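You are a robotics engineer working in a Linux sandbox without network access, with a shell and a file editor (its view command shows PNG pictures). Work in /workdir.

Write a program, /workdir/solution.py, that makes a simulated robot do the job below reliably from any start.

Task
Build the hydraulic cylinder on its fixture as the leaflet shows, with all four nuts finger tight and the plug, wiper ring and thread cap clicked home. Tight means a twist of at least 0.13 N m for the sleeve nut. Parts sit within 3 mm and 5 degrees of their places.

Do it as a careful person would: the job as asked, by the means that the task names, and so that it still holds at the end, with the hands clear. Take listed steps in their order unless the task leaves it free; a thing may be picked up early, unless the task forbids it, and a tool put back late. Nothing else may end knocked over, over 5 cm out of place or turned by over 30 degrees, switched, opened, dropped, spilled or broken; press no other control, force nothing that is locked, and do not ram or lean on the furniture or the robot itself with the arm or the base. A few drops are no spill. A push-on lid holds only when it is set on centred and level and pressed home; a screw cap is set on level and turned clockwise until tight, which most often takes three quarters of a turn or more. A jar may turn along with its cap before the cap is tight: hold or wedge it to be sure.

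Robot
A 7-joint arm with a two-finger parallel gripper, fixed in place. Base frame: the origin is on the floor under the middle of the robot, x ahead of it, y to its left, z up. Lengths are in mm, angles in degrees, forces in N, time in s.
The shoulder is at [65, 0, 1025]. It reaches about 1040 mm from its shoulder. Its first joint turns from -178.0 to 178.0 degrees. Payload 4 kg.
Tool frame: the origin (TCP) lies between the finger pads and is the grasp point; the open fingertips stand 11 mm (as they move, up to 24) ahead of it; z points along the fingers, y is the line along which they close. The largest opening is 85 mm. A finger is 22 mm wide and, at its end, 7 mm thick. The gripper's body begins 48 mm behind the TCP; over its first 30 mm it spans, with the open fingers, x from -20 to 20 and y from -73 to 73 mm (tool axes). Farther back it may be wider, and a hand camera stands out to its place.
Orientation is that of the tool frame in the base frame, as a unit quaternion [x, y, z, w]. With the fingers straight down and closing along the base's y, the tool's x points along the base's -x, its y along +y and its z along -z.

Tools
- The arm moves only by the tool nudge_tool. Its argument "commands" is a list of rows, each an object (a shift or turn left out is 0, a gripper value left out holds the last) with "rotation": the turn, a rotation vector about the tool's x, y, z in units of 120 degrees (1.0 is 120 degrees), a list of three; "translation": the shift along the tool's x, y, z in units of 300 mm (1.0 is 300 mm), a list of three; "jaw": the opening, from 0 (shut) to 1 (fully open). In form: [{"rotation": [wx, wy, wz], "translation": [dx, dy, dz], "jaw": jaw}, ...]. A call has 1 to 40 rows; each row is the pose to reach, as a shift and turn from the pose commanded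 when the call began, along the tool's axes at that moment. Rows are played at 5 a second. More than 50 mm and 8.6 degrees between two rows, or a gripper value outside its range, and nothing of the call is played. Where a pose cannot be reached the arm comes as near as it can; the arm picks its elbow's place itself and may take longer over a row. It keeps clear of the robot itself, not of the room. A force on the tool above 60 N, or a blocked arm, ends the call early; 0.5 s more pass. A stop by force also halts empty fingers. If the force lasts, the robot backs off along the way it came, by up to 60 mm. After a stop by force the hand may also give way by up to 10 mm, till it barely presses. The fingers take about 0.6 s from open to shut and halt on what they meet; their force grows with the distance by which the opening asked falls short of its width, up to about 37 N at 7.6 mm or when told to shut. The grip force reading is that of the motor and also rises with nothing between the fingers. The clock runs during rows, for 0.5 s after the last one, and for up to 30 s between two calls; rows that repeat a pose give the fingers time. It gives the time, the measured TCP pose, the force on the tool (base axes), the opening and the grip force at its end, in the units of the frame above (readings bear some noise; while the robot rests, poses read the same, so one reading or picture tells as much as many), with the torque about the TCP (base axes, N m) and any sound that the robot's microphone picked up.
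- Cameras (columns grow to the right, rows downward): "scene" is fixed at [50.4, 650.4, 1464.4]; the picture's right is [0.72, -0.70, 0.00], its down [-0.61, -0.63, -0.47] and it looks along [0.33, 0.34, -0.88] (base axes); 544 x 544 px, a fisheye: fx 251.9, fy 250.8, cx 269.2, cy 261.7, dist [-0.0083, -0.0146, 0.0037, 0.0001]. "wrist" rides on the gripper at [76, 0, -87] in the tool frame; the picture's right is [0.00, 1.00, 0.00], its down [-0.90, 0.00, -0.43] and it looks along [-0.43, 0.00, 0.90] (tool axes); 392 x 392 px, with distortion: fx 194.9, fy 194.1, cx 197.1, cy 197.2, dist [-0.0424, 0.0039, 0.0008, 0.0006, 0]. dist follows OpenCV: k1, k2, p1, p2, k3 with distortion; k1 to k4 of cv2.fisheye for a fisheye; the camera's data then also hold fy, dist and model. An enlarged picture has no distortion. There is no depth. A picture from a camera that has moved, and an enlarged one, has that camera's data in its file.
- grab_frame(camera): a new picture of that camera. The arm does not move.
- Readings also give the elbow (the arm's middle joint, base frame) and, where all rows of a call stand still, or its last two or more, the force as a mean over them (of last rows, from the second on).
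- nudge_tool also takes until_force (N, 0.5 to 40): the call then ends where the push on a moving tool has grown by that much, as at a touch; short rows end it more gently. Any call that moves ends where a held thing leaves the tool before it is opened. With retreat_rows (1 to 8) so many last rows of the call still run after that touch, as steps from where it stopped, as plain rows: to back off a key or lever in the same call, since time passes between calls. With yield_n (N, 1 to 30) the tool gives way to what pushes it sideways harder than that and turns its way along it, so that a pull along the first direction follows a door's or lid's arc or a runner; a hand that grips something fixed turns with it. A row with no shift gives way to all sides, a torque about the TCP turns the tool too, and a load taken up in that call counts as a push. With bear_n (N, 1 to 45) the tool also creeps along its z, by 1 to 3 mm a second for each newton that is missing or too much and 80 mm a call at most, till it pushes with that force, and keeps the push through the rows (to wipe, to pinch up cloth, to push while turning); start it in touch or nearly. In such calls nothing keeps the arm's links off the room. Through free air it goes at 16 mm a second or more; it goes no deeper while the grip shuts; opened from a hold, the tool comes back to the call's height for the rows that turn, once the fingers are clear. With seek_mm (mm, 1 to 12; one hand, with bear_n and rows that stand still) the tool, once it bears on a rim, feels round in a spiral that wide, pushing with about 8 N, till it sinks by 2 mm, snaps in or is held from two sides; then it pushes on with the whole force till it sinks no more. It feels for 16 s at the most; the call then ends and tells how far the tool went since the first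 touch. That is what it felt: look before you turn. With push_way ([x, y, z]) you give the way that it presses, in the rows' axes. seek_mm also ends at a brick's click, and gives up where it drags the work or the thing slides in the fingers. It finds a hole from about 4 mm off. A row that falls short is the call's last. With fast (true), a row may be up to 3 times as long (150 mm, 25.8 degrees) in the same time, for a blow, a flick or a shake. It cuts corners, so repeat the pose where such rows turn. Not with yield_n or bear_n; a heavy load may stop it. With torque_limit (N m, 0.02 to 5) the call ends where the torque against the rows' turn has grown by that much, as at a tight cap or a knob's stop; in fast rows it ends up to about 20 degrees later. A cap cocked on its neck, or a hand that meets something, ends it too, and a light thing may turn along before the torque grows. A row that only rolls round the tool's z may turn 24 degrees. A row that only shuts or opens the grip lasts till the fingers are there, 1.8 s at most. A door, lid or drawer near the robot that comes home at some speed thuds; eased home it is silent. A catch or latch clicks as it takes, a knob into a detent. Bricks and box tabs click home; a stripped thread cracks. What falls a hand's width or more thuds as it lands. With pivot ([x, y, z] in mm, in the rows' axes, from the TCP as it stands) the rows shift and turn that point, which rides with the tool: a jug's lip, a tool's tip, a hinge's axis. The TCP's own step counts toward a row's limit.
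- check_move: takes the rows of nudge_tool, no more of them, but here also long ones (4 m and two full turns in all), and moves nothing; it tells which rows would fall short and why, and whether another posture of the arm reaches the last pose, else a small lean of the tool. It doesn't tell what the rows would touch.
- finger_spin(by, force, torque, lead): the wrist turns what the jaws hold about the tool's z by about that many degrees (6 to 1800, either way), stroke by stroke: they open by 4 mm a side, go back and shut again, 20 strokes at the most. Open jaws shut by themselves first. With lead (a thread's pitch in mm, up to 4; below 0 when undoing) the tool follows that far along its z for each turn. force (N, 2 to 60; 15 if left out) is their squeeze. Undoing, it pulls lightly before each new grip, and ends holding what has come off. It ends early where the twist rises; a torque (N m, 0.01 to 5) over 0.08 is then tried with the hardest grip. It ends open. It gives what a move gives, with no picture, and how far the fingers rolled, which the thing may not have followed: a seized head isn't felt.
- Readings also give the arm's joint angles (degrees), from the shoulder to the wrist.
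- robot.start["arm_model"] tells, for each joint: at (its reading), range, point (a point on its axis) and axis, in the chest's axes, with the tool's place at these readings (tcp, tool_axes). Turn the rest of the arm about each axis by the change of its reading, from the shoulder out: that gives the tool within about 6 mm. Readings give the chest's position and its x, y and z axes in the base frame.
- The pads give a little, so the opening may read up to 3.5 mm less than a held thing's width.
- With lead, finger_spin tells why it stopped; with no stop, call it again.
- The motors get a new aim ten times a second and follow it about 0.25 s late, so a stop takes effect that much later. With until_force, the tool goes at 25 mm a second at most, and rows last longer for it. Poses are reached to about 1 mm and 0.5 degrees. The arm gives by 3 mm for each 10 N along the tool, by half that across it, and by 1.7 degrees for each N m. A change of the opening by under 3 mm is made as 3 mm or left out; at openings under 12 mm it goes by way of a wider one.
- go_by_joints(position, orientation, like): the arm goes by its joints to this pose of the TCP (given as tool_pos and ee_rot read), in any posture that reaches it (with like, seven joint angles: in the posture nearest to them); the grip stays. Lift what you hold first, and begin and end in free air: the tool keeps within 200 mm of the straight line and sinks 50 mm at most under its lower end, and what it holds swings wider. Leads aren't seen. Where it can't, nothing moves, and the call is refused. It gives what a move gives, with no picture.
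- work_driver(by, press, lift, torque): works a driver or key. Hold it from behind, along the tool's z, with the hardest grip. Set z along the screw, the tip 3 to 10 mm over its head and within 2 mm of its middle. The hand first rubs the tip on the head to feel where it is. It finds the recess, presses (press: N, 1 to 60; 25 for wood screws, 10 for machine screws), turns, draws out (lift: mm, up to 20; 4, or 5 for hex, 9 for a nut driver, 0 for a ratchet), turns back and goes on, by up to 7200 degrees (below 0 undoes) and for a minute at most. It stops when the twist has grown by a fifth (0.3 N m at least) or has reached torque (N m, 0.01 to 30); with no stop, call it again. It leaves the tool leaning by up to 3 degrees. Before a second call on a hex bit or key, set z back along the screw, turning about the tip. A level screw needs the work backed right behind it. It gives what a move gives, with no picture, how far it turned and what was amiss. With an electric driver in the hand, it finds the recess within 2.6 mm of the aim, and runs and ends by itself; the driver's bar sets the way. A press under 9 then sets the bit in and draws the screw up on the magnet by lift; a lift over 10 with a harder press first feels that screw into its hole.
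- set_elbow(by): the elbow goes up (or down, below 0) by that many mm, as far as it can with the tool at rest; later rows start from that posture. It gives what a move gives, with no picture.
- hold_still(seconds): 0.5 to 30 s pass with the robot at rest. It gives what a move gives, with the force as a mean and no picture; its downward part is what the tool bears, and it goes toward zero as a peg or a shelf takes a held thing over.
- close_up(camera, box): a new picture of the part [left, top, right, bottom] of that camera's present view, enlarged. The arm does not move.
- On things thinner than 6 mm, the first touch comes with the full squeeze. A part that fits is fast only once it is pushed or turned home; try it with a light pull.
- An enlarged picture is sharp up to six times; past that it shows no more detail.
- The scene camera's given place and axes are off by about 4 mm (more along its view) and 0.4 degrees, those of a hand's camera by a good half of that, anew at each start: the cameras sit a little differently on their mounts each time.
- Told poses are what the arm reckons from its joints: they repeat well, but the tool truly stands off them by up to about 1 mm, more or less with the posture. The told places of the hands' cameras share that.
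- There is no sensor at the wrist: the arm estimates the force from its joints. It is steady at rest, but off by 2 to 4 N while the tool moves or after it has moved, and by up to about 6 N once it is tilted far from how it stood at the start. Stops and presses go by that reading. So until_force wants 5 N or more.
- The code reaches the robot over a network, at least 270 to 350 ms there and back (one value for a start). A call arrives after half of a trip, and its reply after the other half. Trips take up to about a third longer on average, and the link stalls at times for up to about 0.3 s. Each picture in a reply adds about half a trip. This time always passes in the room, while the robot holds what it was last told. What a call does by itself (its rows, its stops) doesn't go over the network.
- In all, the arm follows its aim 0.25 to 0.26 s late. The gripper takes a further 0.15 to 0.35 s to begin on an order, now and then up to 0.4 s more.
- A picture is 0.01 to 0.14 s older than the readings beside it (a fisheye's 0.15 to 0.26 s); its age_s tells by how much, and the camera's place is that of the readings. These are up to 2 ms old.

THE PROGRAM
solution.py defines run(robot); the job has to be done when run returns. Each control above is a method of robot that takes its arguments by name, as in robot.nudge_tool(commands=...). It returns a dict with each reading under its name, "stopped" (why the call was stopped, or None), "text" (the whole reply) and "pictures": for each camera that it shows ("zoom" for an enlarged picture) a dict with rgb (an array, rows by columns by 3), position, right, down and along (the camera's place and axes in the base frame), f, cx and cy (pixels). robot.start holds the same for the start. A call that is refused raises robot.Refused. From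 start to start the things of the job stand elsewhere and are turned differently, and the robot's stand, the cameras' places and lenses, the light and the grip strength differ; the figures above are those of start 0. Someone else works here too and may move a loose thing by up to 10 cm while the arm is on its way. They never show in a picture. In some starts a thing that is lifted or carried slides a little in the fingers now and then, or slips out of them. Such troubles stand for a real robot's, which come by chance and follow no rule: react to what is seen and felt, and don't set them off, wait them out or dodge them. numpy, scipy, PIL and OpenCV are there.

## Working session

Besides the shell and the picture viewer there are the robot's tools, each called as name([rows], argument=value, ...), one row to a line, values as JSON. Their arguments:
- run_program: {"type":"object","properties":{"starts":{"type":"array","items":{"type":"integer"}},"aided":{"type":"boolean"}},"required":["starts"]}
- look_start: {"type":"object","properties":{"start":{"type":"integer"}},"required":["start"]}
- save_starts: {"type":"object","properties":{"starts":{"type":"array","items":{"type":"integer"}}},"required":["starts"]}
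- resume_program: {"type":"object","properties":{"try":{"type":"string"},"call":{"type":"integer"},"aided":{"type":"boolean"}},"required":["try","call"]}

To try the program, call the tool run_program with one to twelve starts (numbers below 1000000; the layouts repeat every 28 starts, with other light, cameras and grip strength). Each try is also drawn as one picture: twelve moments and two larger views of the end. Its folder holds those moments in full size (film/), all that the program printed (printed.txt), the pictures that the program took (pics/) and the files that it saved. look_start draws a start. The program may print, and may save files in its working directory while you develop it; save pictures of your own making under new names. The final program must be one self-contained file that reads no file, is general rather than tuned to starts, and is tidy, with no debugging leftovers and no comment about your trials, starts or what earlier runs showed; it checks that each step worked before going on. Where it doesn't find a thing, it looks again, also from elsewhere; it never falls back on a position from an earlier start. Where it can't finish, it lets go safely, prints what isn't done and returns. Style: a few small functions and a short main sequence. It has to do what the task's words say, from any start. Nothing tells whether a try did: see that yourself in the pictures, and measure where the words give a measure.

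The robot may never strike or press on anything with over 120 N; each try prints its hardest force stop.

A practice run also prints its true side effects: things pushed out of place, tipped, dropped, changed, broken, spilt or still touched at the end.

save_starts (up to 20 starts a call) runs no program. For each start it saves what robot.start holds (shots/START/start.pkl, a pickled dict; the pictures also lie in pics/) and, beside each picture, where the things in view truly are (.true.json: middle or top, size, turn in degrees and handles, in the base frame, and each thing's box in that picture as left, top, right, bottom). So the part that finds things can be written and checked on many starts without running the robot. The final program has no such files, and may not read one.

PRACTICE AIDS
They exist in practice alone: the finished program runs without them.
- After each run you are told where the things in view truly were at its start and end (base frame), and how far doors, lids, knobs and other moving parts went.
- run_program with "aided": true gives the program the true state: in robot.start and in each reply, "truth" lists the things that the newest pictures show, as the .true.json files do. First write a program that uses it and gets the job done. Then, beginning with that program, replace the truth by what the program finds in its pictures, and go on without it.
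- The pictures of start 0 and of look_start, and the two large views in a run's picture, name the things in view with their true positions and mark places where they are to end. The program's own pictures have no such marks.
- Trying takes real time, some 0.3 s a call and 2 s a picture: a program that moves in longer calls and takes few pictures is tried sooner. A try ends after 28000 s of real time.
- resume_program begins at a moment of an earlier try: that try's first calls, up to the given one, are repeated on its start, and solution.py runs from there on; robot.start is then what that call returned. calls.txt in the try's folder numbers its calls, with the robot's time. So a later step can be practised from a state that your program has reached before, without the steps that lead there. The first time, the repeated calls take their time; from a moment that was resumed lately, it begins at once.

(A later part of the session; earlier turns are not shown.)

```bash
cd /workdir && cat src/e_bench.py; ls runs | tail -14; cat runs/066_start258/calls.txt; cat runs/066_start258/printed.txt
```

```text
# ---------------------------------------------------------------- the bench

# Views as (the hand's lean, how far above the picture's middle the thing is seen), in the order of preference.
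FROM_ABOVE = [(10, 14), (0, 24), (0, 12)] + [(lean, 14) for lean in range(15, 56, 5)]
ASLANT = [(0, -8), (0, 0), (20, 35), (30, 26), (40, 16), (50, 10)]
PARTS = list(FALLEN) + ["sleeve nut"] * 3
SURE = 0.65     # the share of an outline from which a match counts without other evidence


class Bench:
    """The fixture, the parts fitted to it and the loose ones round it."""

    def __init__(self, arm):
        fixture, self.wood = search_fixture(arm)
        self.arm, self.fixture = arm, measure_fixture(arm, fixture)
        self.level = self.fixture[2, 3]
        self.loose, self.fitted, self.props, self.held = [], [], [], None
        self.misses, self.surveys = [], 0
        self.known_spots = [apply(self.fixture, FIXTURE.hull)]
        self.survey(None)

    def missing(self):
        fitted = [part.name for part in self.fitted]
        return [name for name in dict.fromkeys(PARTS) if fitted.count(name) < PARTS.count(name)]

    def free_height(self, part=None):
        """The height at which the TCP passes over everything, with this part in the fingers."""
        tallest = max([self.level + FIXTURE.height] + [other.hull[:, 2].max() for other in self.fitted])
        hanging = 0 if part is None else norm(part.hull - self.arm.tool[:3, 3], axis=1).max()
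        return tallest + 14 + max(26, hanging + 6)

    def face(self, point, distance, views, turn=0):
        """Goes to the first of the views that is in reach. False if none is."""
        for lean, above in views:
            view = facing(point, heading(point) + turn, lean, distance, above)
            view = raised(view, max(self.free_height() - view[2, 3], 0))
            if reachable(view):
                self.arm.travel(view, self.free_height(), OPEN)
                return True
        return False

    def inspect(self, point, radius, distance, wanted, turn=0):
        """Looks at a patch of the bench from above and notes the parts on it. Returns the wanted ones."""
        if not self.face(point, distance, FROM_ABOVE, turn):
            return []
        picture = self.arm.look(point, radius)
        painted = colours(picture, self.wood)
        found = spot_parts(picture, painted, self, wanted)

        def outdated(old):
            shown = painted[picture.silhouette(old.shape, old.pose)]
            gone = picture.shows(picture.project(old.hull)).all() and (shown == WOOD).mean() > 0.95
            return gone or any(norm((old.middle - new.middle)[:2]) < 0.7 * (old.shape.radius + new.shape.radius)
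                               for new in found)

        self.loose = [old for old in self.loose if not outdated(old)] + found
        self.known_spots += [part.middle for part in found if part.score > 0.6]
        for seal in (part for part in found if part.name == "barrel seal" and not self.props):
            rest = match([picture], "seal rest", (*seal.middle[:2], self.level), 0, 12, 1.5)
            self.props += [rest] if rest.score > 0.5 else []
        FOUND(self,found)
        return [part for part in found if part.name == wanted]

    def survey(self, wanted):
        """Looks the whole bench over; each further time from other places."""
        columns = (-300, 20, 340) if self.surveys % 2 == 0 else (-460, -140, 180, 500)
        for x, y in [(x, -125) for x in columns] + [(x, 125) for x in columns[::-1]]:
            self.inspect(apply(self.fixture, (x, y, 10)), 185, 470, wanted, (0, 0, 25, -25)[self.surveys % 4])
        self.surveys += 1

    def measure(self, part):
        """Settles from two close views how the part rests. Returns the share of its outline that was found."""
        pictures = [look_at(self.arm, part)]
        if self.face(part.middle, 340, ASLANT):
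            pictures.append(look_at(self.arm, part))
        matches = [match(pictures, part.name, (*part.middle[:2], self.level + height), tilt, 14, 1)
                   for tilt, height in attitudes(part.name)]
        # An underside has more edges to miss.
        best = max(matches, key=lambda guess: guess.score + 0.1 * (guess.tilt > 150))
        leans = 5 < best.tilt < 60
        if leans or best.score < 0.42:
            tilted = propped_up(pictures, best, self.level)
            best = tilted if tilted.score > (best.score if leans else SURE) else best
        MEASURED(self,part,matches,best)
        part.pose = best.pose
        return best.score

    def overlaps(self, part):
        """Whether a part in this pose would be sunk into the bench or into another thing."""
        others, tops = self.loose + self.fitted, apply(self.fixture, TOPS - (0, 0, 2.5))
        return (part.hull[:, 2].min() < self.level - 3 or all(part.holds(tops + play).any() for play in grid(2, 2))
                or any(other.holds(part.hull).mean() > 0.08 for other in others + [Part("fixture", self.fixture)])
                or any(norm(other.middle - part.middle) < 12 for other in others if other.score > part.score - 0.15))

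    def find_perched(self, name):
        """Looks from all sides for a part that has dropped on the fixture. None if there is none."""
        middle, pictures = apply(self.fixture, (20, 0, 50)), []
        for views, turn in ((FROM_ABOVE, 0), (ASLANT, -120), (ASLANT, 0), (ASLANT, 120)):
            if self.face(middle, 300, views, turn + 10 * (self.surveys % 3 - 1)):
                pictures.append(self.arm.look(middle, 130))
        top = 132.5 if any(part.name == "head cap" for part in self.fitted) else 32
        places = np.vstack([grid(135, 3) + (20, 0, 0), grid(110, 3) + (20, 0, 8), grid(60, 3) + (0, 0, top)])
        guesses = tumbled(pictures, name, apply(self.fixture, places), self.fitted + [Part("fixture", self.fixture)])
        likely = [part for part in guesses
                  if part.score > 0.6 and not self.overlaps(part) and in_its_colour(pictures, part, self.wood)]
        PERCHED(self,name,max(likely, key=lambda part: part.score, default=None))
        return max(likely, key=lambda part: part.score, default=None)

    def find(self, name):
        """A loose part of this name, freshly measured."""
        surveys = self.surveys + 4
        for _ in range(20):
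            known = [part for part in self.loose if part.name == name]
            if not known and self.surveys == surveys:
                break
            if not known:
                if self.surveys + 4 > surveys and (part := self.find_perched(name)):
                    self.loose.append(part)
                    return part
                self.survey(name)
                continue
            last = max(known, key=lambda part: part.score)
            self.loose.remove(last)
            found = self.inspect(last.middle, 125, 330, name)
            part = min(found, key=lambda part: norm(part.middle - last.middle) - 100 * part.score, default=None)
            if part is None:
                if self.measure(last) > SURE and not self.overlaps(last):
                    self.loose.append(last)
                    return last
            elif norm(part.middle - last.middle) > 60:
                part.score += 1
            elif self.measure(part) > 0.35:
                return part
            else:
                self.loose.remove(part)
        raise Failed(f"the {name} was not found")

    def things(self, but=None):
        """Points on the fixture and on all other things but one."""
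        others = [other.hull for other in self.loose + self.fitted + self.props if other is not but]
        return np.vstack([apply(self.fixture, FIXTURE.hull), apply(self.fixture, TOPS)] + others)

    def obstacles(self, part, near):
        """Points on what stands round `near`, other than the part. The leaflet leans behind all parts."""
        x, y, _ = apply(inv(self.fixture), near)
        across, up = (values.ravel() for values in np.meshgrid(np.arange(-300, 301, 15), np.arange(0, 290, 12)))
        leaflet = apply(self.fixture, np.c_[x + across, max(225, y + part.shape.radius + 18) + 0.26 * up, up])
        points = np.vstack([self.things(part), leaflet])
        return points[norm((points - near)[:, :2], axis=1) < 150 + 1.2 * (points[:, 2] - self.level)]

    def free_spots(self):
        """Places between the things seen, so surely on the bench, the roomiest first."""
        outline = cv2.convexHull(np.vstack(self.known_spots)[:, :2].astype(np.float32))
        spots = apply(self.fixture, grid(450, 30))
        spots = spots[abs(norm((spots - SHOULDER)[:, :2], axis=1) - 530) < 110]
        taken = self.things()[:, :2]
        inside = np.array([cv2.pointPolygonTest(outline, spot[:2].tolist(), True) for spot in spots])
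        room = np.minimum(cKDTree(taken).query(spots[:, :2])[0], 50 + 2 * inside)
        return spots[np.argsort(-room)][:50]


def look_at(arm, part):
    return arm.look(part.middle, part.shape.size + 16)
064_start3
065_start25
066_start252
066_start253
066_start254
066_start255
066_start256
066_start257
066_start258
066_start259
066_start260
066_start261
066_start262
066_start263
1 5.9 s go_by_joints
2 6.3 s close_up
3 9.1 s nudge_tool
4 9.5 s close_up
5 14.7 s nudge_tool
6 15.0 s close_up
7 17.3 s set_elbow
8 20.2 s nudge_tool
9 20.6 s close_up
10 23.8 s nudge_tool
11 24.2 s close_up
12 27.4 s nudge_tool
13 27.8 s close_up
14 30.1 s set_elbow
15 33.0 s nudge_tool
16 33.3 s close_up
17 37.9 s set_elbow
18 44.0 s nudge_tool
19 46.2 s nudge_tool
20 47.5 s nudge_tool
21 54.4 s nudge_tool
22 54.8 s close_up
23 58.4 s nudge_tool
24 59.5 s nudge_tool
25 60.9 s nudge_tool
26 62.0 s nudge_tool
27 63.4 s nudge_tool
28 64.5 s nudge_tool
29 65.9 s nudge_tool
Stopped: the arm fell short of a pose. Not done: port plug, barrel seal, cylinder barrel, piston rod, stop tube, gland bush, head cap, sleeve nut, sleeve nut, sleeve nut, sleeve nut, wiper ring, thread cap, tidying up.
```

```bash
cd /workdir && sh dev/mk.sh dev/aid.py dev/main.py && cat dev/wrap.py && cat src/f_handle.py src/g_build.py
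```

```text
# ======== development wrapper ========
import pickle as _pk, time as _time, inspect as _ins, traceback as _tb
def LOG(*a):
    with open('log.txt','a') as f: print(*a,file=f)
_STD=('clock','tool_pos','ee_rot','wrist_force','ft_torque','finger_gap','grasp_force','joint angles','elbow','chest position','chest axes',"joints allow a turn about the tool's z of")
class Spy:
    def __init__(s,robot,n0=0):
        s._r=robot; s.start=dict(robot.start); s.Refused=robot.Refused; s.n=n0; s.truth={}; s._last=robot.start.get('truth'); s._t=_time.time()
        if 'wrist' not in (s.start.get('pictures') or {}):
            s.start['pictures']=robot.grab_frame(camera='wrist')['pictures']; s.n=globals().get('N0',0)+1
    def __getattr__(s,name):
        def call(**k):
            who='<'.join(f.function for f in _ins.stack(0)[1:7] if f.function not in ('play','run','_run','<module>','_run_code','_run_module_as_main','<lambda>'))
            opt={a:(len(b) if a=='commands' else b) for a,b in k.items() if a not in('position','orientation','like')}
            if 'commands' in k: opt['d']=(np.array(k['commands'][-1]['translation'])*300).round(1).tolist(); opt['jaw']=round(k['commands'][-1].get('jaw',-1/85)*85,1)
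            try: o=getattr(s._r,name)(**k)
            except s._r.Refused as e: LOG('REFUSED',name,who,opt,e); raise
            s.n+=1
            if 'truth' in o: s._last=o['truth']
            if 'tool_pos' in o:
                R=Rotation.from_quat(o['ee_rot']).as_matrix()
                extra=[l for l in o['text'].split('\n') if l.split(':')[0] not in _STD]
                LOG(f"{s.n} {o['clock']} {name[:6]} {who} {opt} p{o['tool_pos']} yaw{np.degrees(np.arctan2(R[1,0],R[0,0])):.1f} z{np.degrees(R[:2,2]).round(1)} F{o['wrist_force']} T{o['ft_torque']} g{o['finger_gap']}/{o['grasp_force']} j{np.round(o['joint angles']).astype(int).tolist()}",o['stopped'] or '',extra or '')
                s._o=o
            else: LOG(s.n,name,who,opt)
            if o.get('pictures'):
                for c,p in o['pictures'].items():
                    last=s.__dict__.get('_o',s.start)
                    _pk.dump(dict(data={a:b for a,b in p.items() if a!='rgb'},png=cv2.imencode('.png',p['rgb'])[1],tool=(last['tool_pos'],last['ee_rot']),gap=last['finger_gap'],truth=o.get('truth'),who=who,mount=getattr(s.__dict__.get('arm'),'mount',None),fixture=getattr(s.__dict__.get('bench'),'fixture',None),fitted=[(p.name,p.pose) for p in getattr(s.__dict__.get('bench'),'fitted',[])]),open(f'p{s.n:04d}.pk','wb'))
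            return o
        return call
_arm_init=Arm.__init__
def _init(self,robot): _arm_init(self,robot); robot.arm=self
Arm.__init__=_init
_bench_init=Bench.__init__
def _binit(self,arm): arm.robot.bench=self; _bench_init(self,arm); LOG('    FIX',self.fixture[:3,3].round(2).tolist(),round(yaw_of(self.fixture),2),arm.mount[:3,3].round(2).tolist(),turn_of(arm.mount).round(2).tolist())
Bench.__init__=_binit


# ---------------------------------------------------------------- handling

# Per standing part: its width between the pads, and the height of the fingertips above its foot.
GRIPS = {"port plug": (18.8, 10.5), "barrel seal": (7.6, 0.7), "cylinder barrel": (48.6, 46), "piston rod": (15.8, 92),
         "stop tube": (29.3, 11), "gland bush": (48.8, 9.5), "head cap": (28, 18), "sleeve nut": (17, 8.5),
         "wiper ring": (25.7, 1.8), "thread cap": (18, 5), "seal rest": (24, 2)}
# Where else a long part may be taken when it lies: its width there, and the way from its middle.
FURTHER_SECTIONS = {"piston rod": [(15.8, -18), (15.8, -36), (15.8, 18), (38.8, -59)],
                    "cylinder barrel": [(48.6, -22), (48.6, 22)]}
SEAL_WALL, HEAD_WIDTH = 20.6, 80
PAD = 6
YAWS, LEANS = range(0, 360, 15), (0, 8, 16, 24, 32, 40, -12, -24)


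def pad_height(lean):
    """How high the middle of the grip has to stay for the corners of the fingertips to clear a surface."""
    return 0.7 + PAD * np.cos(np.radians(lean)) + 10.5 * abs(np.sin(np.radians(lean)))


@dataclass
class Grasp:
    part: Part
    width: float
    yaw: float              # against the part's yaw
    lean: float = 0
    swivel: float = 0       # the change of lean that stands a fallen part up, or lays an inverted one down
    aside: float = 0        # from the part's axis to the middle of the grip
    lift: float = 0         # above the usual grip
    along: float = 0        # from a lying part's middle towards its top
    tight: bool = False     # the fingers open less than usual
    held: np.ndarray = None     # the part's pose in the tool frame, once it is taken
    seen: np.ndarray = None     # the same as the camera sees it, to tell a slide by

    @property
    def opening(self):
        return min(self.width + (7 if self.tight else 9 if self.aside else 13), OPEN)

    @property
    def release(self):
        return min(self.width + (5 if self.aside else 9), OPEN)

    @property
    def least_gap(self):
        """Below this opening the fingers are empty. On a ring's wall, leaning pads shut further than upright ones."""
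        return self.width - (5 if self.aside else 3.5)

    @property
    def hover(self):
        """How far back the fingers are clear of the part."""
        return max(self.part.hull[:, 2].max() - self.tool()[2, 3] + 36, 55) / np.cos(np.radians(self.lean))

    @property
    def skew(self):
        """The angle between the pads and a lying part's sides or a standing nut's flats."""
        if self.part.lying and not self.aside:
            return abs(wrap(self.yaw, 90))
        return abs(self.yaw % 60 - 30) if self.part.name == "sleeve nut" else 0

    @property
    def ready(self):
        """Whether the part can be fitted as it is held."""
        return self.part.tilt < 30 and self.lean == self.lift == self.skew == 0

    @property
    def useful(self):
        """Whether it serves for more than bringing the part to a better place."""
        return self.ready or self.swivel != 0

    def tool(self):
        part, to_tcp = self.part, frame((0, self.aside, PAD - fingertip(self.width)))
        if part.tilt < 30 or self.aside:
            height = max(GRIPS[part.name][1] + PAD + self.lift, pad_height(self.lean))
            return part.pose @ pointing((0, 0, height), self.yaw, self.lean) @ to_tcp
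        point, yaw = part.middle + self.along * part.pose[:3, 2], part.yaw + self.yaw
        point[2] = max(point[2], part.hull[:, 2].min() + pad_height(self.lean) + self.lift)
        if self.swivel:
            to_be_down = np.sign(self.lean) * direction(yaw)
            point -= to_be_down * max(pad_height(self.lean + self.swivel) - ((part.hull - point) @ to_be_down).max(), 0)
        return pointing(point, yaw, self.lean) @ to_tcp


def seal_grasps(seal, width):
    """The seal is taken by its wall; a leaning one by its higher side, where the fingers can reach deeper."""
    lift, higher = (-3, 0.5 * SEAL_WALL * np.sin(np.radians(seal.tilt))) if seal.tilt > 5 else (0, -np.inf)
    return [Grasp(seal, width, yaw, lean, aside=aside, lift=lift)
            for yaw, lean, aside in product(YAWS, LEANS, (SEAL_WALL, -SEAL_WALL))
            if seal.pose[2, :3] @ direction(yaw - 90) * aside > (-1 if seal.lying else higher)]


def standing_grasps(part, width):
    yaws = (90, 270) if part.name == "seal rest" else YAWS
    tall = part.shape.height - GRIPS[part.name][1] > 8
    styles = [{}, {"tight": True}] + ([{"tight": True, "lift": 4}] if tall else [])
    ways = [Grasp(part, width, yaw, lean, **style) for yaw, lean, style in product(yaws, LEANS, styles)]
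    return [grasp for grasp in ways if grasp.skew < 30]


def inverted_grasps(part, width):
    yaws = range(0, 360, 90) if part.name == "head cap" else YAWS
    ways = [(50, -90), (-40, 90)] + [(lean, 0) for lean in LEANS]
    return [Grasp(part, width, yaw, *way) for yaw, way in product(yaws, ways)]


def lying_grasps(part, width):
    """Two ways that stand the part up, and further ones, across it or by its ends, that only move it."""
    length = part.shape.height
    sections = [(width, 0)] + FURTHER_SECTIONS.get(part.name, [])
    holds = [*product(sections, (0, 180, 20, 160, 200, 340) if length < 25 else (0, 180)),
             *product([(length, 0)], (90, 270) if length < OPEN - 10 else ())]
    ways = [Grasp(part, size, yaw, lean, lift=lift, along=along, tight=tight)
            for ((size, along), yaw), lean, lift, tight in product(holds, LEANS + (48, -36), (0, 8), (False, True))]
    raising = [Grasp(part, width, 180, 50, -part.tilt), Grasp(part, width, 0, -40, part.tilt)]
    return (raising if part.tilt < 105 else []) + [grasp for grasp in ways if not (grasp.tight and grasp.skew)]


def grasps(part):
    """All ways to take the part."""
    width = HEAD_WIDTH if part.name == "head cap" and part.tilt > 30 else GRIPS[part.name][0]
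    if part.name == "barrel seal":
        return seal_grasps(part, width)
    return (lying_grasps if part.lying else standing_grasps if part.tilt < 90 else inverted_grasps)(part, width)


def clearance(tool, grasp, points):
    """The least room between the hand and the points, on its way to `tool` and up again. Below 0 they overlap."""
    back = backed(tool, grasp.hover)
    over = within_reach(raised(back, CARRYING - back[2, 3]))
    if not reachable(tool) or not reachable(over) or overreach(tool @ frame((0, 0, 40 - grasp.hover))) > 0:
        return -np.inf
    boxes, room = hand_boxes(grasp.opening), np.inf
    for pose in [back, raised(back, 50)] + [raised(tool, height) for height in (0, 45, 90, 135)]:
        local = apply(inv(within_reach(pose)), points)[:, None]
        outside = np.maximum(boxes[:, 0] - local, local - boxes[:, 1])
        room = min(room, (norm(np.maximum(outside, 0), axis=2) + np.minimum(outside.max(2), 0)).min(initial=99))
    return room


def plan_grasp(bench, part):
    """The best way to take the part. A way that has missed before counts as worse."""
    def cost(grasp):
        tool = grasp.tool()
        detour = 5 + abs(grasp.lean) / 20 + abs(grasp.lift) / 4 + (abs(grasp.along) + grasp.skew) / 10
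        misses = sum(norm((old - tool)[:3, 3]) < 8 and norm(turn_of(inv(old) @ tool)) < 12 for old in bench.misses)
        twist = abs(wrap(yaw_of(tool) - heading(part.middle)))
        return (0 if grasp.useful else detour) + 2.5 * grasp.tight + 4 * misses ** 2 + twist / 100

    points, best, best_merit = bench.obstacles(part, part.middle), None, -np.inf
    if part.name == "piston rod":
        points = np.vstack([points, part.hull[part.shape.hull[:, 2] < 16]])
    for grasp in sorted(grasps(part), key=cost):
        if best_merit > 12 - cost(grasp):
            break
        room = clearance(grasp.tool(), grasp, points)
        merit = min(room, 12) + 3 * min(room - 2, 0) - cost(grasp)
        if room > -3 and merit > best_merit:
            best, best_merit = grasp, merit
    if best is None:
        raise Failed(f"there is no room to take the {part.name}")
    LOG('    plan',part.name,round(part.tilt),'turn',round(wrap(part.yaw+best.yaw-heading(part.middle))),'lean',best.lean,round(best.swivel),'w',best.width,best.lift,best.tight,best.skew,'r',round(norm((part.middle-SHOULDER)[:2])),round(best_merit,1))
    return best


def sight(picture, part, reach):
    """The pose of a resting part within `reach` of where it is thought to be, and the share of its outline found."""
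    turns = (-8, -4, 0, 4, 8) if part.shape.period > 1 or part.lying else (0,)
    poses = [upright(part.middle, turn) @ frame(-part.middle) @ part.pose for turn in turns]
    return fit([picture], part.shape, best_match([picture], part.shape, poses, reach, 0.6))


def take(bench, part):
    """Lifts the part. Returns the grasp."""
    arm, grasp = bench.arm, plan_grasp(bench, part)
    part.score = 2
    arm.travel(backed(grasp.tool(), grasp.hover), bench.free_height(), grasp.opening)
    pose, share = sight(look_at(arm, part), part, 6)
    LOG('    sight',part.name,(pose-part.pose)[:3,3].round(1).tolist(),round(share,2))
    if share < 0.27:
        raise Lost(f"the {part.name} is not where it was")
    part.pose = pose
    tool = grasp.tool()
    arm.play([backed(tool, back) for back in np.r_[np.arange(grasp.hover, 8, -10), 6, 3, 0]], until_force=12)
    if arm.tool[2, 3] < tool[2, 3] + 3 - min(grasp.lift, 0):
        arm.jaws(0)
    if not grasp.least_gap <= arm.gap <= grasp.width + 3.5:
        bench.misses.append(tool)
        let_go(bench, grasp)
        raise Lost(f"the fingers did not close on the {part.name}")
    grasp.held = inv(arm.tool) @ part.pose
    grasp.held[1, 3] -= apply(inv(arm.tool), part.middle)[1] + grasp.aside
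    part.pose = arm.tool @ grasp.held
    grasp.seen = inv(arm.tool) @ sight(look_at(arm, part), part, 2)[0]
    bench.loose.remove(part)
    bench.held = grasp
    arm.play([within_reach(raised(arm.aim, height)) for height in (3, 8, 16, 28, 42, 60)])
    check_grip(bench, grasp)
    return grasp


def check_grip(bench, grasp):
    """Keeps track of the held part. One that has slipped out is to be looked for below the hand."""
    arm, part = bench.arm, grasp.part
    part.pose = arm.tool @ grasp.held
    if arm.gap < grasp.least_gap:
        bench.loose.append(Part(part.name, upright((*part.middle[:2], bench.level)), 2))
        raise Lost(f"the {part.name} slipped out")


def track_slide(bench, grasp):
    """How far the held part has slid down in the fingers. Takes that into account; inf if the part is askew."""
    arm, shape = bench.arm, grasp.part.shape
    check_grip(bench, grasp)
    picture, before = look_at(arm, grasp.part), arm.tool @ grasp.seen
    picture.others = bench.fitted
    guess = best_match([picture], shape, [raised(before, -drop) for drop in np.arange(-2, 14, 0.5)], 0.6, 0.6)
    pose, share = fit([picture], shape, guess, (0.2, 0.2, 1, 0.1, 0.1, 1))
    drop = before[2, 3] - pose[2, 3]
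    SLID(arm,grasp,drop,share)
    if share < 0.3:
        return np.inf
    if drop > 1.5:
        grasp.held, grasp.seen = (frame((0, 0, drop)) @ pose for pose in (grasp.held, grasp.seen))
    return drop


def carry(bench, grasp, pose):
    """Takes the held part over everything to this pose."""
    try:
        bench.arm.travel(pose @ inv(grasp.held), bench.free_height(grasp.part))
    finally:
        check_grip(bench, grasp)


def room_to_take(part, points, enough):
    """The room that the best useful grasp has, as far as it is short of `enough`."""
    room = -np.inf
    for grasp in (grasp for grasp in grasps(part) if grasp.useful and not grasp.tight):
        room = max(room, clearance(grasp.tool(), grasp, points)) if room < enough else room
    return min(room, enough)


def free_place(bench, grasp):
    """A pose on the bench for the held part, with room to let it go and to take it again."""
    part, lean = grasp.part, grasp.lean + grasp.swivel
    now = wrap(yaw_of(bench.arm.tool) - heading(part.middle))
    best, best_room = None, 0
    for spot in bench.free_spots():
        points = bench.obstacles(part, spot)
        for turn in sorted(range(-120, 121, 30), key=lambda turn: abs(turn - now)):
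< truncated lines 289-314 >
...   check_grip(bench, grasp)
    LOG('    put',(part.pose-place)[:3,3].round(1).tolist(),round(part.tilt))
    let_go(bench, grasp)
    part.pose = place
    bench.loose.append(part)


def let_go(bench, grasp):
    arm, bench.held = bench.arm, None
    arm.jaws(grasp.release)
    arm.play([backed(arm.aim, back) for back in (3, 8, 16, 28, 42, 60)])


def fetch(bench, name):
    """Takes the part standing and with upright fingers; where need be, it is first brought nearer or stood up."""
    for _ in range(8):
        grasp = take(bench, bench.find(name))
        if grasp.ready and not grasp.swivel:
            return grasp
        put_down(bench, grasp)
    raise Failed(f"the {name} can't be taken upright")


def turn_over(bench, part):
    """Takes a part whose ends look alike and sets it down the other way up, by a quarter turn at a time."""
    bench.loose.append(part)
    grasp = take(bench, part)
    grasp.held = grasp.held @ frame((0, 0, part.shape.height), (0, 180, 0))
    put_down(bench, grasp)
    for _ in range(5):
        if part.tilt > 30:
            put_down(bench, take(bench, part))


# ---------------------------------------------------------------- fitting

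@dataclass
class Step:
    """Where a part goes, in the fixture's frame. Heights are those of the part's foot."""
    name: str
    entry: float                # it meets the rim or the rod's tip
    rest: float                 # the fingers let go
    seat: float                 # it is home
    press_gap: float = None     # the opening with which the fingertips press it home
    clicks: bool = False
    bears: bool = True          # it bears at `rest`, else the hand can't follow it further
    at: tuple = (0, 0)


LEAFLET = [
    Step("port plug", 37, 29.5, 28, press_gap=0, clicks=True, at=PORT),
    Step("barrel seal", 45, 44, 32, press_gap=40.5),
    Step("cylinder barrel", 44, 37, 37),
    Step("piston rod", 107, 44, 44),
    Step("stop tube", 180, 99, 60, bears=False),
    Step("gland bush", 180, 103, 99, press_gap=22, bears=False),
    Step("head cap", 180, 116, 116),
    *(Step("sleeve nut", 141, 140, 132, at=rod) for rod in TIE_RODS),
    Step("wiper ring", 180, 145.5, 144, press_gap=18.5, clicks=True),
    Step("thread cap", 180, 168, 166.5, press_gap=0, clicks=True),
]
NUT_PITCH, NUT_TWIST = 1.5, 0.25
STIFFNESS = 1.55    # N for each mm that the hand is asked into what it bears on


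def hold_over(bench, grasp, step):
    """Carries the held part over its place. Returns its pose just above the entry, by a fresh look at the fixture."""
    turn = yaw_of(pointing((0, 0, 0), 90) @ grasp.held)
    place = upright((*step.at, step.entry + 4), 90 * round(turn / 90) if step.name == "head cap" else turn)
    carry(bench, grasp, raised(bench.fixture, 14) @ place)
    picture = bench.arm.look(apply(bench.fixture, (*step.at, step.entry)), 70)
    picture.others = bench.fitted + [grasp.part]
    fixture, share = fit([picture], FIXTURE, bench.fixture, (1, 1, 0.05, 0.01, 0.01, 0.1))
    LOG('    refit',step.name,(inv(bench.fixture)@fixture)[:3,3].round(2).tolist(),round(share,2))
    return (fixture if share > 0.4 and norm((fixture - bench.fixture)[:3, 3]) < 2 else bench.fixture) @ place


def height_of(bench, grasp):
    check_grip(bench, grasp)
    return grasp.part.foot[2] - bench.level


def lower(bench, grasp, step):
    """Lowers the held part, slowly at the entry and at the end, till it bears or is down."""
    arm, floor = bench.arm, step.rest - (7 if step.bears else 0)
    start = height = height_of(bench, grasp)
    path = []
    while height > floor:
        height = max(height - (1.3 if height > step.entry - 3 or height < step.rest + 6 else 4), floor)
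        path.append(raised(arm.aim, height - start))
    arm.play(path, until_force=7)
    LOG('    lowered',step.name,(inv(bench.fixture)@arm.tool@grasp.held)[:3,3].round(1).tolist())


def insert(bench, grasp, step, above):
    """Lowers the held part from the pose `above` and feels for the way in if it lands early. False if it stays out."""
    def is_in():
        return arm.clicked or height_of(bench, grasp) < step.rest + 3

    arm = bench.arm
    arm.move(above @ inv(grasp.held), 5)
    for _ in range(3):
        lower(bench, grasp, step)
        if not is_in():
            track_slide(bench, grasp)
        if not is_in():
            arm.play([arm.aim] * 3, bear_n=10, seek_mm=3)
            LOG('    sought',step.name,(inv(bench.fixture)@arm.tool@grasp.held)[:3,3].round(1).tolist())
        if is_in():
            return True
    arm.shift(step.entry + 10 - height_of(bench, grasp), 5)
    return False


def set_on(bench, step, wary):
    """Fetches a part and sets it on its place. One that won't go in, or hangs low in the fingers, is put back."""
    bench.arm.clicked = False
    grasp = fetch(bench, step.name)
    above = hold_over(bench, grasp, step)
    if track_slide(bench, grasp) > 3.5 and wary or not insert(bench, grasp, step, above):
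        put_down(bench, grasp)
        raise Lost(f"the {step.name} did not sit well in the fingers")
    if step.name == "sleeve nut":
        spin(bench.arm, 1650)
    let_go(bench, grasp)


def push_down(arm, top, step, limit):
    """Presses till the part is home or the force passes `limit`, and goes up again.

    Returns how far above `top` the hand got, or inf if the fingertips spread and began to slide off.
    """
    arm.shift(-12)
    idle = arm.reply["wrist_force"][2]
    arm.shift(-26, 1.5, until_force=6)
    for _ in range(25):
        push, proud = arm.reply["wrist_force"][2] - idle, arm.tool[2, 3] - top[2, 3]
        home = push > 12 and (arm.clicked if step.clicks else proud < 1.2)
        spread = arm.gap > step.press_gap + 3
        if home or spread or push > limit or not -3 < proud < step.rest - step.seat + 6:
            break
        arm.play([raised(arm.aim, -1.5), raised(arm.aim, -3)])
    LOG('    pressed',step.name,round(push,1),round(proud,1),arm.clicked,'SPREAD' if spread else '')
    if spread:
        arm.shift(push / STIFFNESS)
        arm.jaws(2 * SHAPES[step.name].radius + 6)
    arm.shift(30 + push)
    return np.inf if spread else proud


def press(bench, part, step):
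    """Presses on the part's top with the fingertips till it clicks or is down on its seat. False if it isn't there.

    A ring may sit askew, so the hand is turned by a right angle before it presses harder.
    """
    arm, point = bench.arm, apply(part.pose, (0, 0, part.shape.height + fingertip(step.press_gap)))
    for turn, limit in ((90, 27), (0, 32), (90, 32), (0, 40), (90, 48), (0, 48)):
        top = pointing(point, yaw_of(bench.fixture) + turn)
        arm.travel(raised(top, 30), bench.free_height(), step.press_gap)
        proud = push_down(arm, top, step, limit)
        in_vain = part.name == "wiper ring" and limit > (30 if proud < 0.5 else 35)
        if proud < -3 or in_vain or proud < 2 and (arm.clicked or not step.clicks):
            return proud >= -3
    raise Failed(f"the {part.name} does not go home")


def locate(bench, part, least_share=0.35):
    """Measures a part that should be on its seat, from further views where need be. False if it isn't there."""
    arm, pictures = bench.arm, []
    turns = range(0, 60, 6) if part.shape.period == 60 else (0,)
    guesses = [raised(part.pose, height) @ upright((0, 0, 0), turn) for height in range(-1, 12) for turn in turns]
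    for view in (None, 40, -40):
        if view is not None:
            bench.face(part.middle, 260, FROM_ABOVE, view)
        pictures.append(look_at(arm, part))
        pictures[-1].others = bench.fitted
        guess = best_match(pictures, part.shape, guesses, 1.3, 0.6)
        pose, share = fit(pictures, part.shape, guess, (0.5, 0.5, 1, 0.1, 0.1, 3))
        LOG('    locate',part.name,(inv(part.pose)@pose)[:3,3].round(1).tolist(),round(share,2))
        if share > least_share and (pose[2, 3] < part.foot[2] + 2.5 or view == -40):
            part.pose = pose
            return True
    return False


def fit_part(bench, step):
    """Fits one part and makes sure of it. One that slips out right over its place may have dropped into it.

    The wiper ring clicks only one way up, which can't be seen, so a silent one is turned over.
    """
    part, silent = Part(step.name, bench.fixture @ upright((*step.at, step.seat))), False
    for attempt in range(10):
        slipped = None
        try:
            if silent:
                print(f"the {step.name} did not click; turning it over")
                silent = False
                turn_over(bench, Part(part.name, part.pose))
            set_on(bench, step, wary=attempt < 4)
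        except Lost as trouble:
            LOG('    LOST',trouble)
            print(f"{trouble}; trying again")
            slipped, bench.held = bench.held, None
            if slipped is None or norm((slipped.part.foot - part.foot)[:2]) > 10:
                continue
            let_go(bench, slipped)
        there = step.press_gap is None or press(bench, part, step)
        if there and (step.press_gap is None or slipped and not bench.arm.clicked):
            there = locate(bench, part, 0.5 if slipped else 0.35)
        silent = there and step.clicks and not bench.arm.clicked
        if there and not silent:
            break
    else:
        raise Failed(f"the {step.name} could not be fitted")
    TRUE(bench.arm,bench,part)
    if part.foot[2] - bench.level > (step.rest if step.name == "sleeve nut" else step.seat) + 3:
        raise Failed(f"the {step.name} is not down on its seat")
    bench.fitted.append(part)


# ---------------------------------------------------------------- the nuts

def spin(arm, degrees, **options):
    """Screws a nut down by so many degrees, or till the twist rises. Returns how far the fingers rolled."""
    rolled = 0
    while rolled < degrees - 30:
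        reply = arm.note(arm.robot.finger_spin(by=degrees - rolled, lead=NUT_PITCH, **options))
        rolled += reply["fingers rolled"]
        if reply["stopped"] or reply["fingers rolled"] < 30:
            break
    return rolled


def twist_felt(reply):
    """The twist at which the last turning ended (N m)."""
    stop = reply["stopped"] or ""
    slipped = re.search(r"at about ([\d.]+) N m", stop)
    return NUT_TWIST if "torque asked for" in stop else float(slipped[1]) if slipped else 0


def tighten(bench, nut):
    """Turns a nut till it is tight. True if it was so already."""
    arm, ahead = bench.arm, heading(nut.middle)
    grasp = Grasp(nut, GRIPS[nut.name][0], ahead - nut.yaw)
    arm.travel(raised(grasp.tool(), 55), bench.free_height(), grasp.release)
    nut.pose = raised(nut.pose, bench.level + 132 - nut.foot[2])
    if not locate(bench, nut):
        raise Failed("a sleeve nut has come off")
    grasp.yaw = wrap(nut.yaw + 90 - ahead, 60) + ahead - nut.yaw
    seated = nut.foot[2] < bench.level + 135
    arm.travel(raised(grasp.tool(), 20), bench.free_height(), grasp.release)
    arm.move(grasp.tool(), 4, until_force=10)
    rolled = spin(arm, 1800, torque=NUT_TWIST)
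    twist = twist_felt(arm.reply)
    LOG('    tight',seated,rolled,twist)
    arm.shift(50)
    TRUE(arm,bench,nut)
    return seated and rolled < 60 and twist > 0.18


def tighten_nuts(bench):
    """Goes round the nuts crosswise till none of them turns any further."""
    loose = [part for part in bench.fitted if part.name == "sleeve nut"]
    for _ in range(5):
        loose = [nut for nut in loose if not tighten(bench, nut)]
    if loose:
        raise Failed("a sleeve nut does not get tight")


# ---------------------------------------------------------------- tidying up

def spot_prop(bench, home):
    """Where a prop is now: at its own place or, by further views, round about."""
    pictures = []
    for reach, views, turn in ((20, FROM_ABOVE, 0), (120, ASLANT, 0), (120, ASLANT, 50), (120, ASLANT, -50)):
        bench.face(home.middle, 330, views, turn)
        pictures.append(bench.arm.look(home.middle, 150))
        pictures[-1].others = bench.fitted
        prop = match(pictures, home.name, home.foot, 0, reach, 1.5)
        LOG('    prop',(prop.foot-home.foot).round(1).tolist(),round(wrap(prop.yaw-home.yaw,180)),round(prop.score,2))
        if prop.score > SURE:
            return prop
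    raise Failed(f"the {home.name} was not found")


def way_home(bench, prop, home):
    """The pose nearest to a prop's old one to which it can be taken low over the bench."""
    grasp, points = plan_grasp(bench, prop), bench.obstacles(prop, home.middle)
    for turn in sorted(range(0, 360, 15), key=lambda turn: abs(wrap(turn, home.shape.period))):
        for offset in sorted(grid(20, 20), key=norm):
            place = upright(home.foot + offset, home.yaw + turn)
            way = swing(grasp.tool(), place @ inv(prop.pose) @ grasp.tool(), roll(grasp.tool()))
            if all(clearance(tool, grasp, points) > 4 for tool in way[::-1]):
                return place
    raise Failed(f"there is no room to put the {home.name} back")


def put_back(bench, home):
    """Returns a prop to its place if a falling part has knocked it aside."""
    for _ in range(5):
        prop = spot_prop(bench, home)
        if norm(prop.foot - home.foot) < 35 and abs(wrap(prop.yaw - home.yaw, home.shape.period)) < 22:
            return
        bench.loose = [prop]
        place = way_home(bench, prop, home)
        try:
            grasp = take(bench, prop)
            bench.arm.travel(raised(place, 20) @ inv(grasp.held), 0)
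            set_down(bench, grasp, place)
        except Lost as trouble:
            print(f"{trouble}; trying again")
            bench.held = None
    raise Failed(f"the {home.name} is not back in its place")


def stand_clear(arm, bench):
    """Puts down what the fingers still hold, and takes the hand up and away."""
    try:
        if bench and bench.held:
            put_down(bench, bench.held)
    except (Failed, arm.robot.Refused) as trouble:
        print(f"could not put the part on a free place: {trouble}")
        arm.shift(-400, 5, until_force=6)
        let_go(bench, bench.held)
    arm.shift(max(HIGH - arm.tool[2, 3], 0), 10)


# ---------------------------------------------------------------- the job

def build(robot):
    arm, bench, to_do = Arm(robot), None, [step.name for step in LEAFLET] + ["tidying up"]
    try:
        bench = Bench(arm)
        for step, following in zip(LEAFLET, LEAFLET[1:] + [None]):
            fit_part(bench, step)
            if step.name == "sleeve nut" and following.name != step.name:
                tighten_nuts(bench)
            to_do.remove(step.name)
        while bench.props:
            put_back(bench, bench.props.pop())
        print("The cylinder is built.")
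    except (Failed, robot.Refused) as trouble:
        LOG('FAILED',trouble)
        print(f"Stopped: {trouble}. Not done: {', '.join(to_do)}.")
    finally:
        stand_clear(arm, bench)
```

run_program(starts=[258], aided=true)

```text
start 258: the program ran to its end; ended at 1434 s after 418 calls; force stops 0; side effects: none; picture: runs/067_start258/film.png
truly, at the start (base frame, mm): barrel seal middle [214.0, 470.0, 754.0], turned -39.0 degrees; cylinder barrel middle [253.0, 386.0, 775.0], turned -65.0 degrees; piston rod middle [71.0, 594.0, 808.0], turned -39.0 degrees; stop tube middle [164.0, 397.0, 751.0], turned 47.0 degrees; gland bush middle [170.0, 629.0, 749.0], turned 9.0 degrees; head cap middle [291.0, 572.0, 754.0], turned -35.0 degrees; sleeve nut middle [272.0, 306.0, 750.0], turned -47.0 degrees; sleeve nut middle [537.0, 174.0, 750.0], turned 54.0 degrees; sleeve nut middle [459.0, 218.0, 750.0], turned -149.0 degrees; sleeve nut middle [650.0, 391.0, 750.0], turned 104.0 degrees; wiper ring middle [362.0, 206.0, 745.0], turned -86.0 degrees; thread cap middle [492.0, 242.0, 749.0], turned -169.0 degrees; seal rest middle [214.0, 470.0, 746.0], turned -39.0 degrees
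truly, at the end (base frame, mm): cylinder barrel middle [389.0, 404.0, 812.0], turned -79.0 degrees; piston rod middle [389.0, 404.0, 852.0], turned -82.0 degrees; head cap middle [389.0, 403.0, 870.0], turned -46.0 degrees; sleeve nut middle [346.0, 403.0, 882.0], turned 145.0 degrees; sleeve nut middle [431.0, 403.0, 882.0], turned -102.0 degrees; sleeve nut middle [389.0, 446.0, 882.0], turned 118.0 degrees; sleeve nut middle [389.0, 361.0, 882.0], turned -7.0 degrees; wiper ring middle [389.0, 403.0, 889.0], turned -71.0 degrees; thread cap middle [389.0, 404.0, 916.0], turned -154.0 degrees; seal rest middle [214.0, 470.0, 746.0], turned -38.0 degrees
the fingers did not close on the sleeve nut; trying again
The cylinder is built.
```

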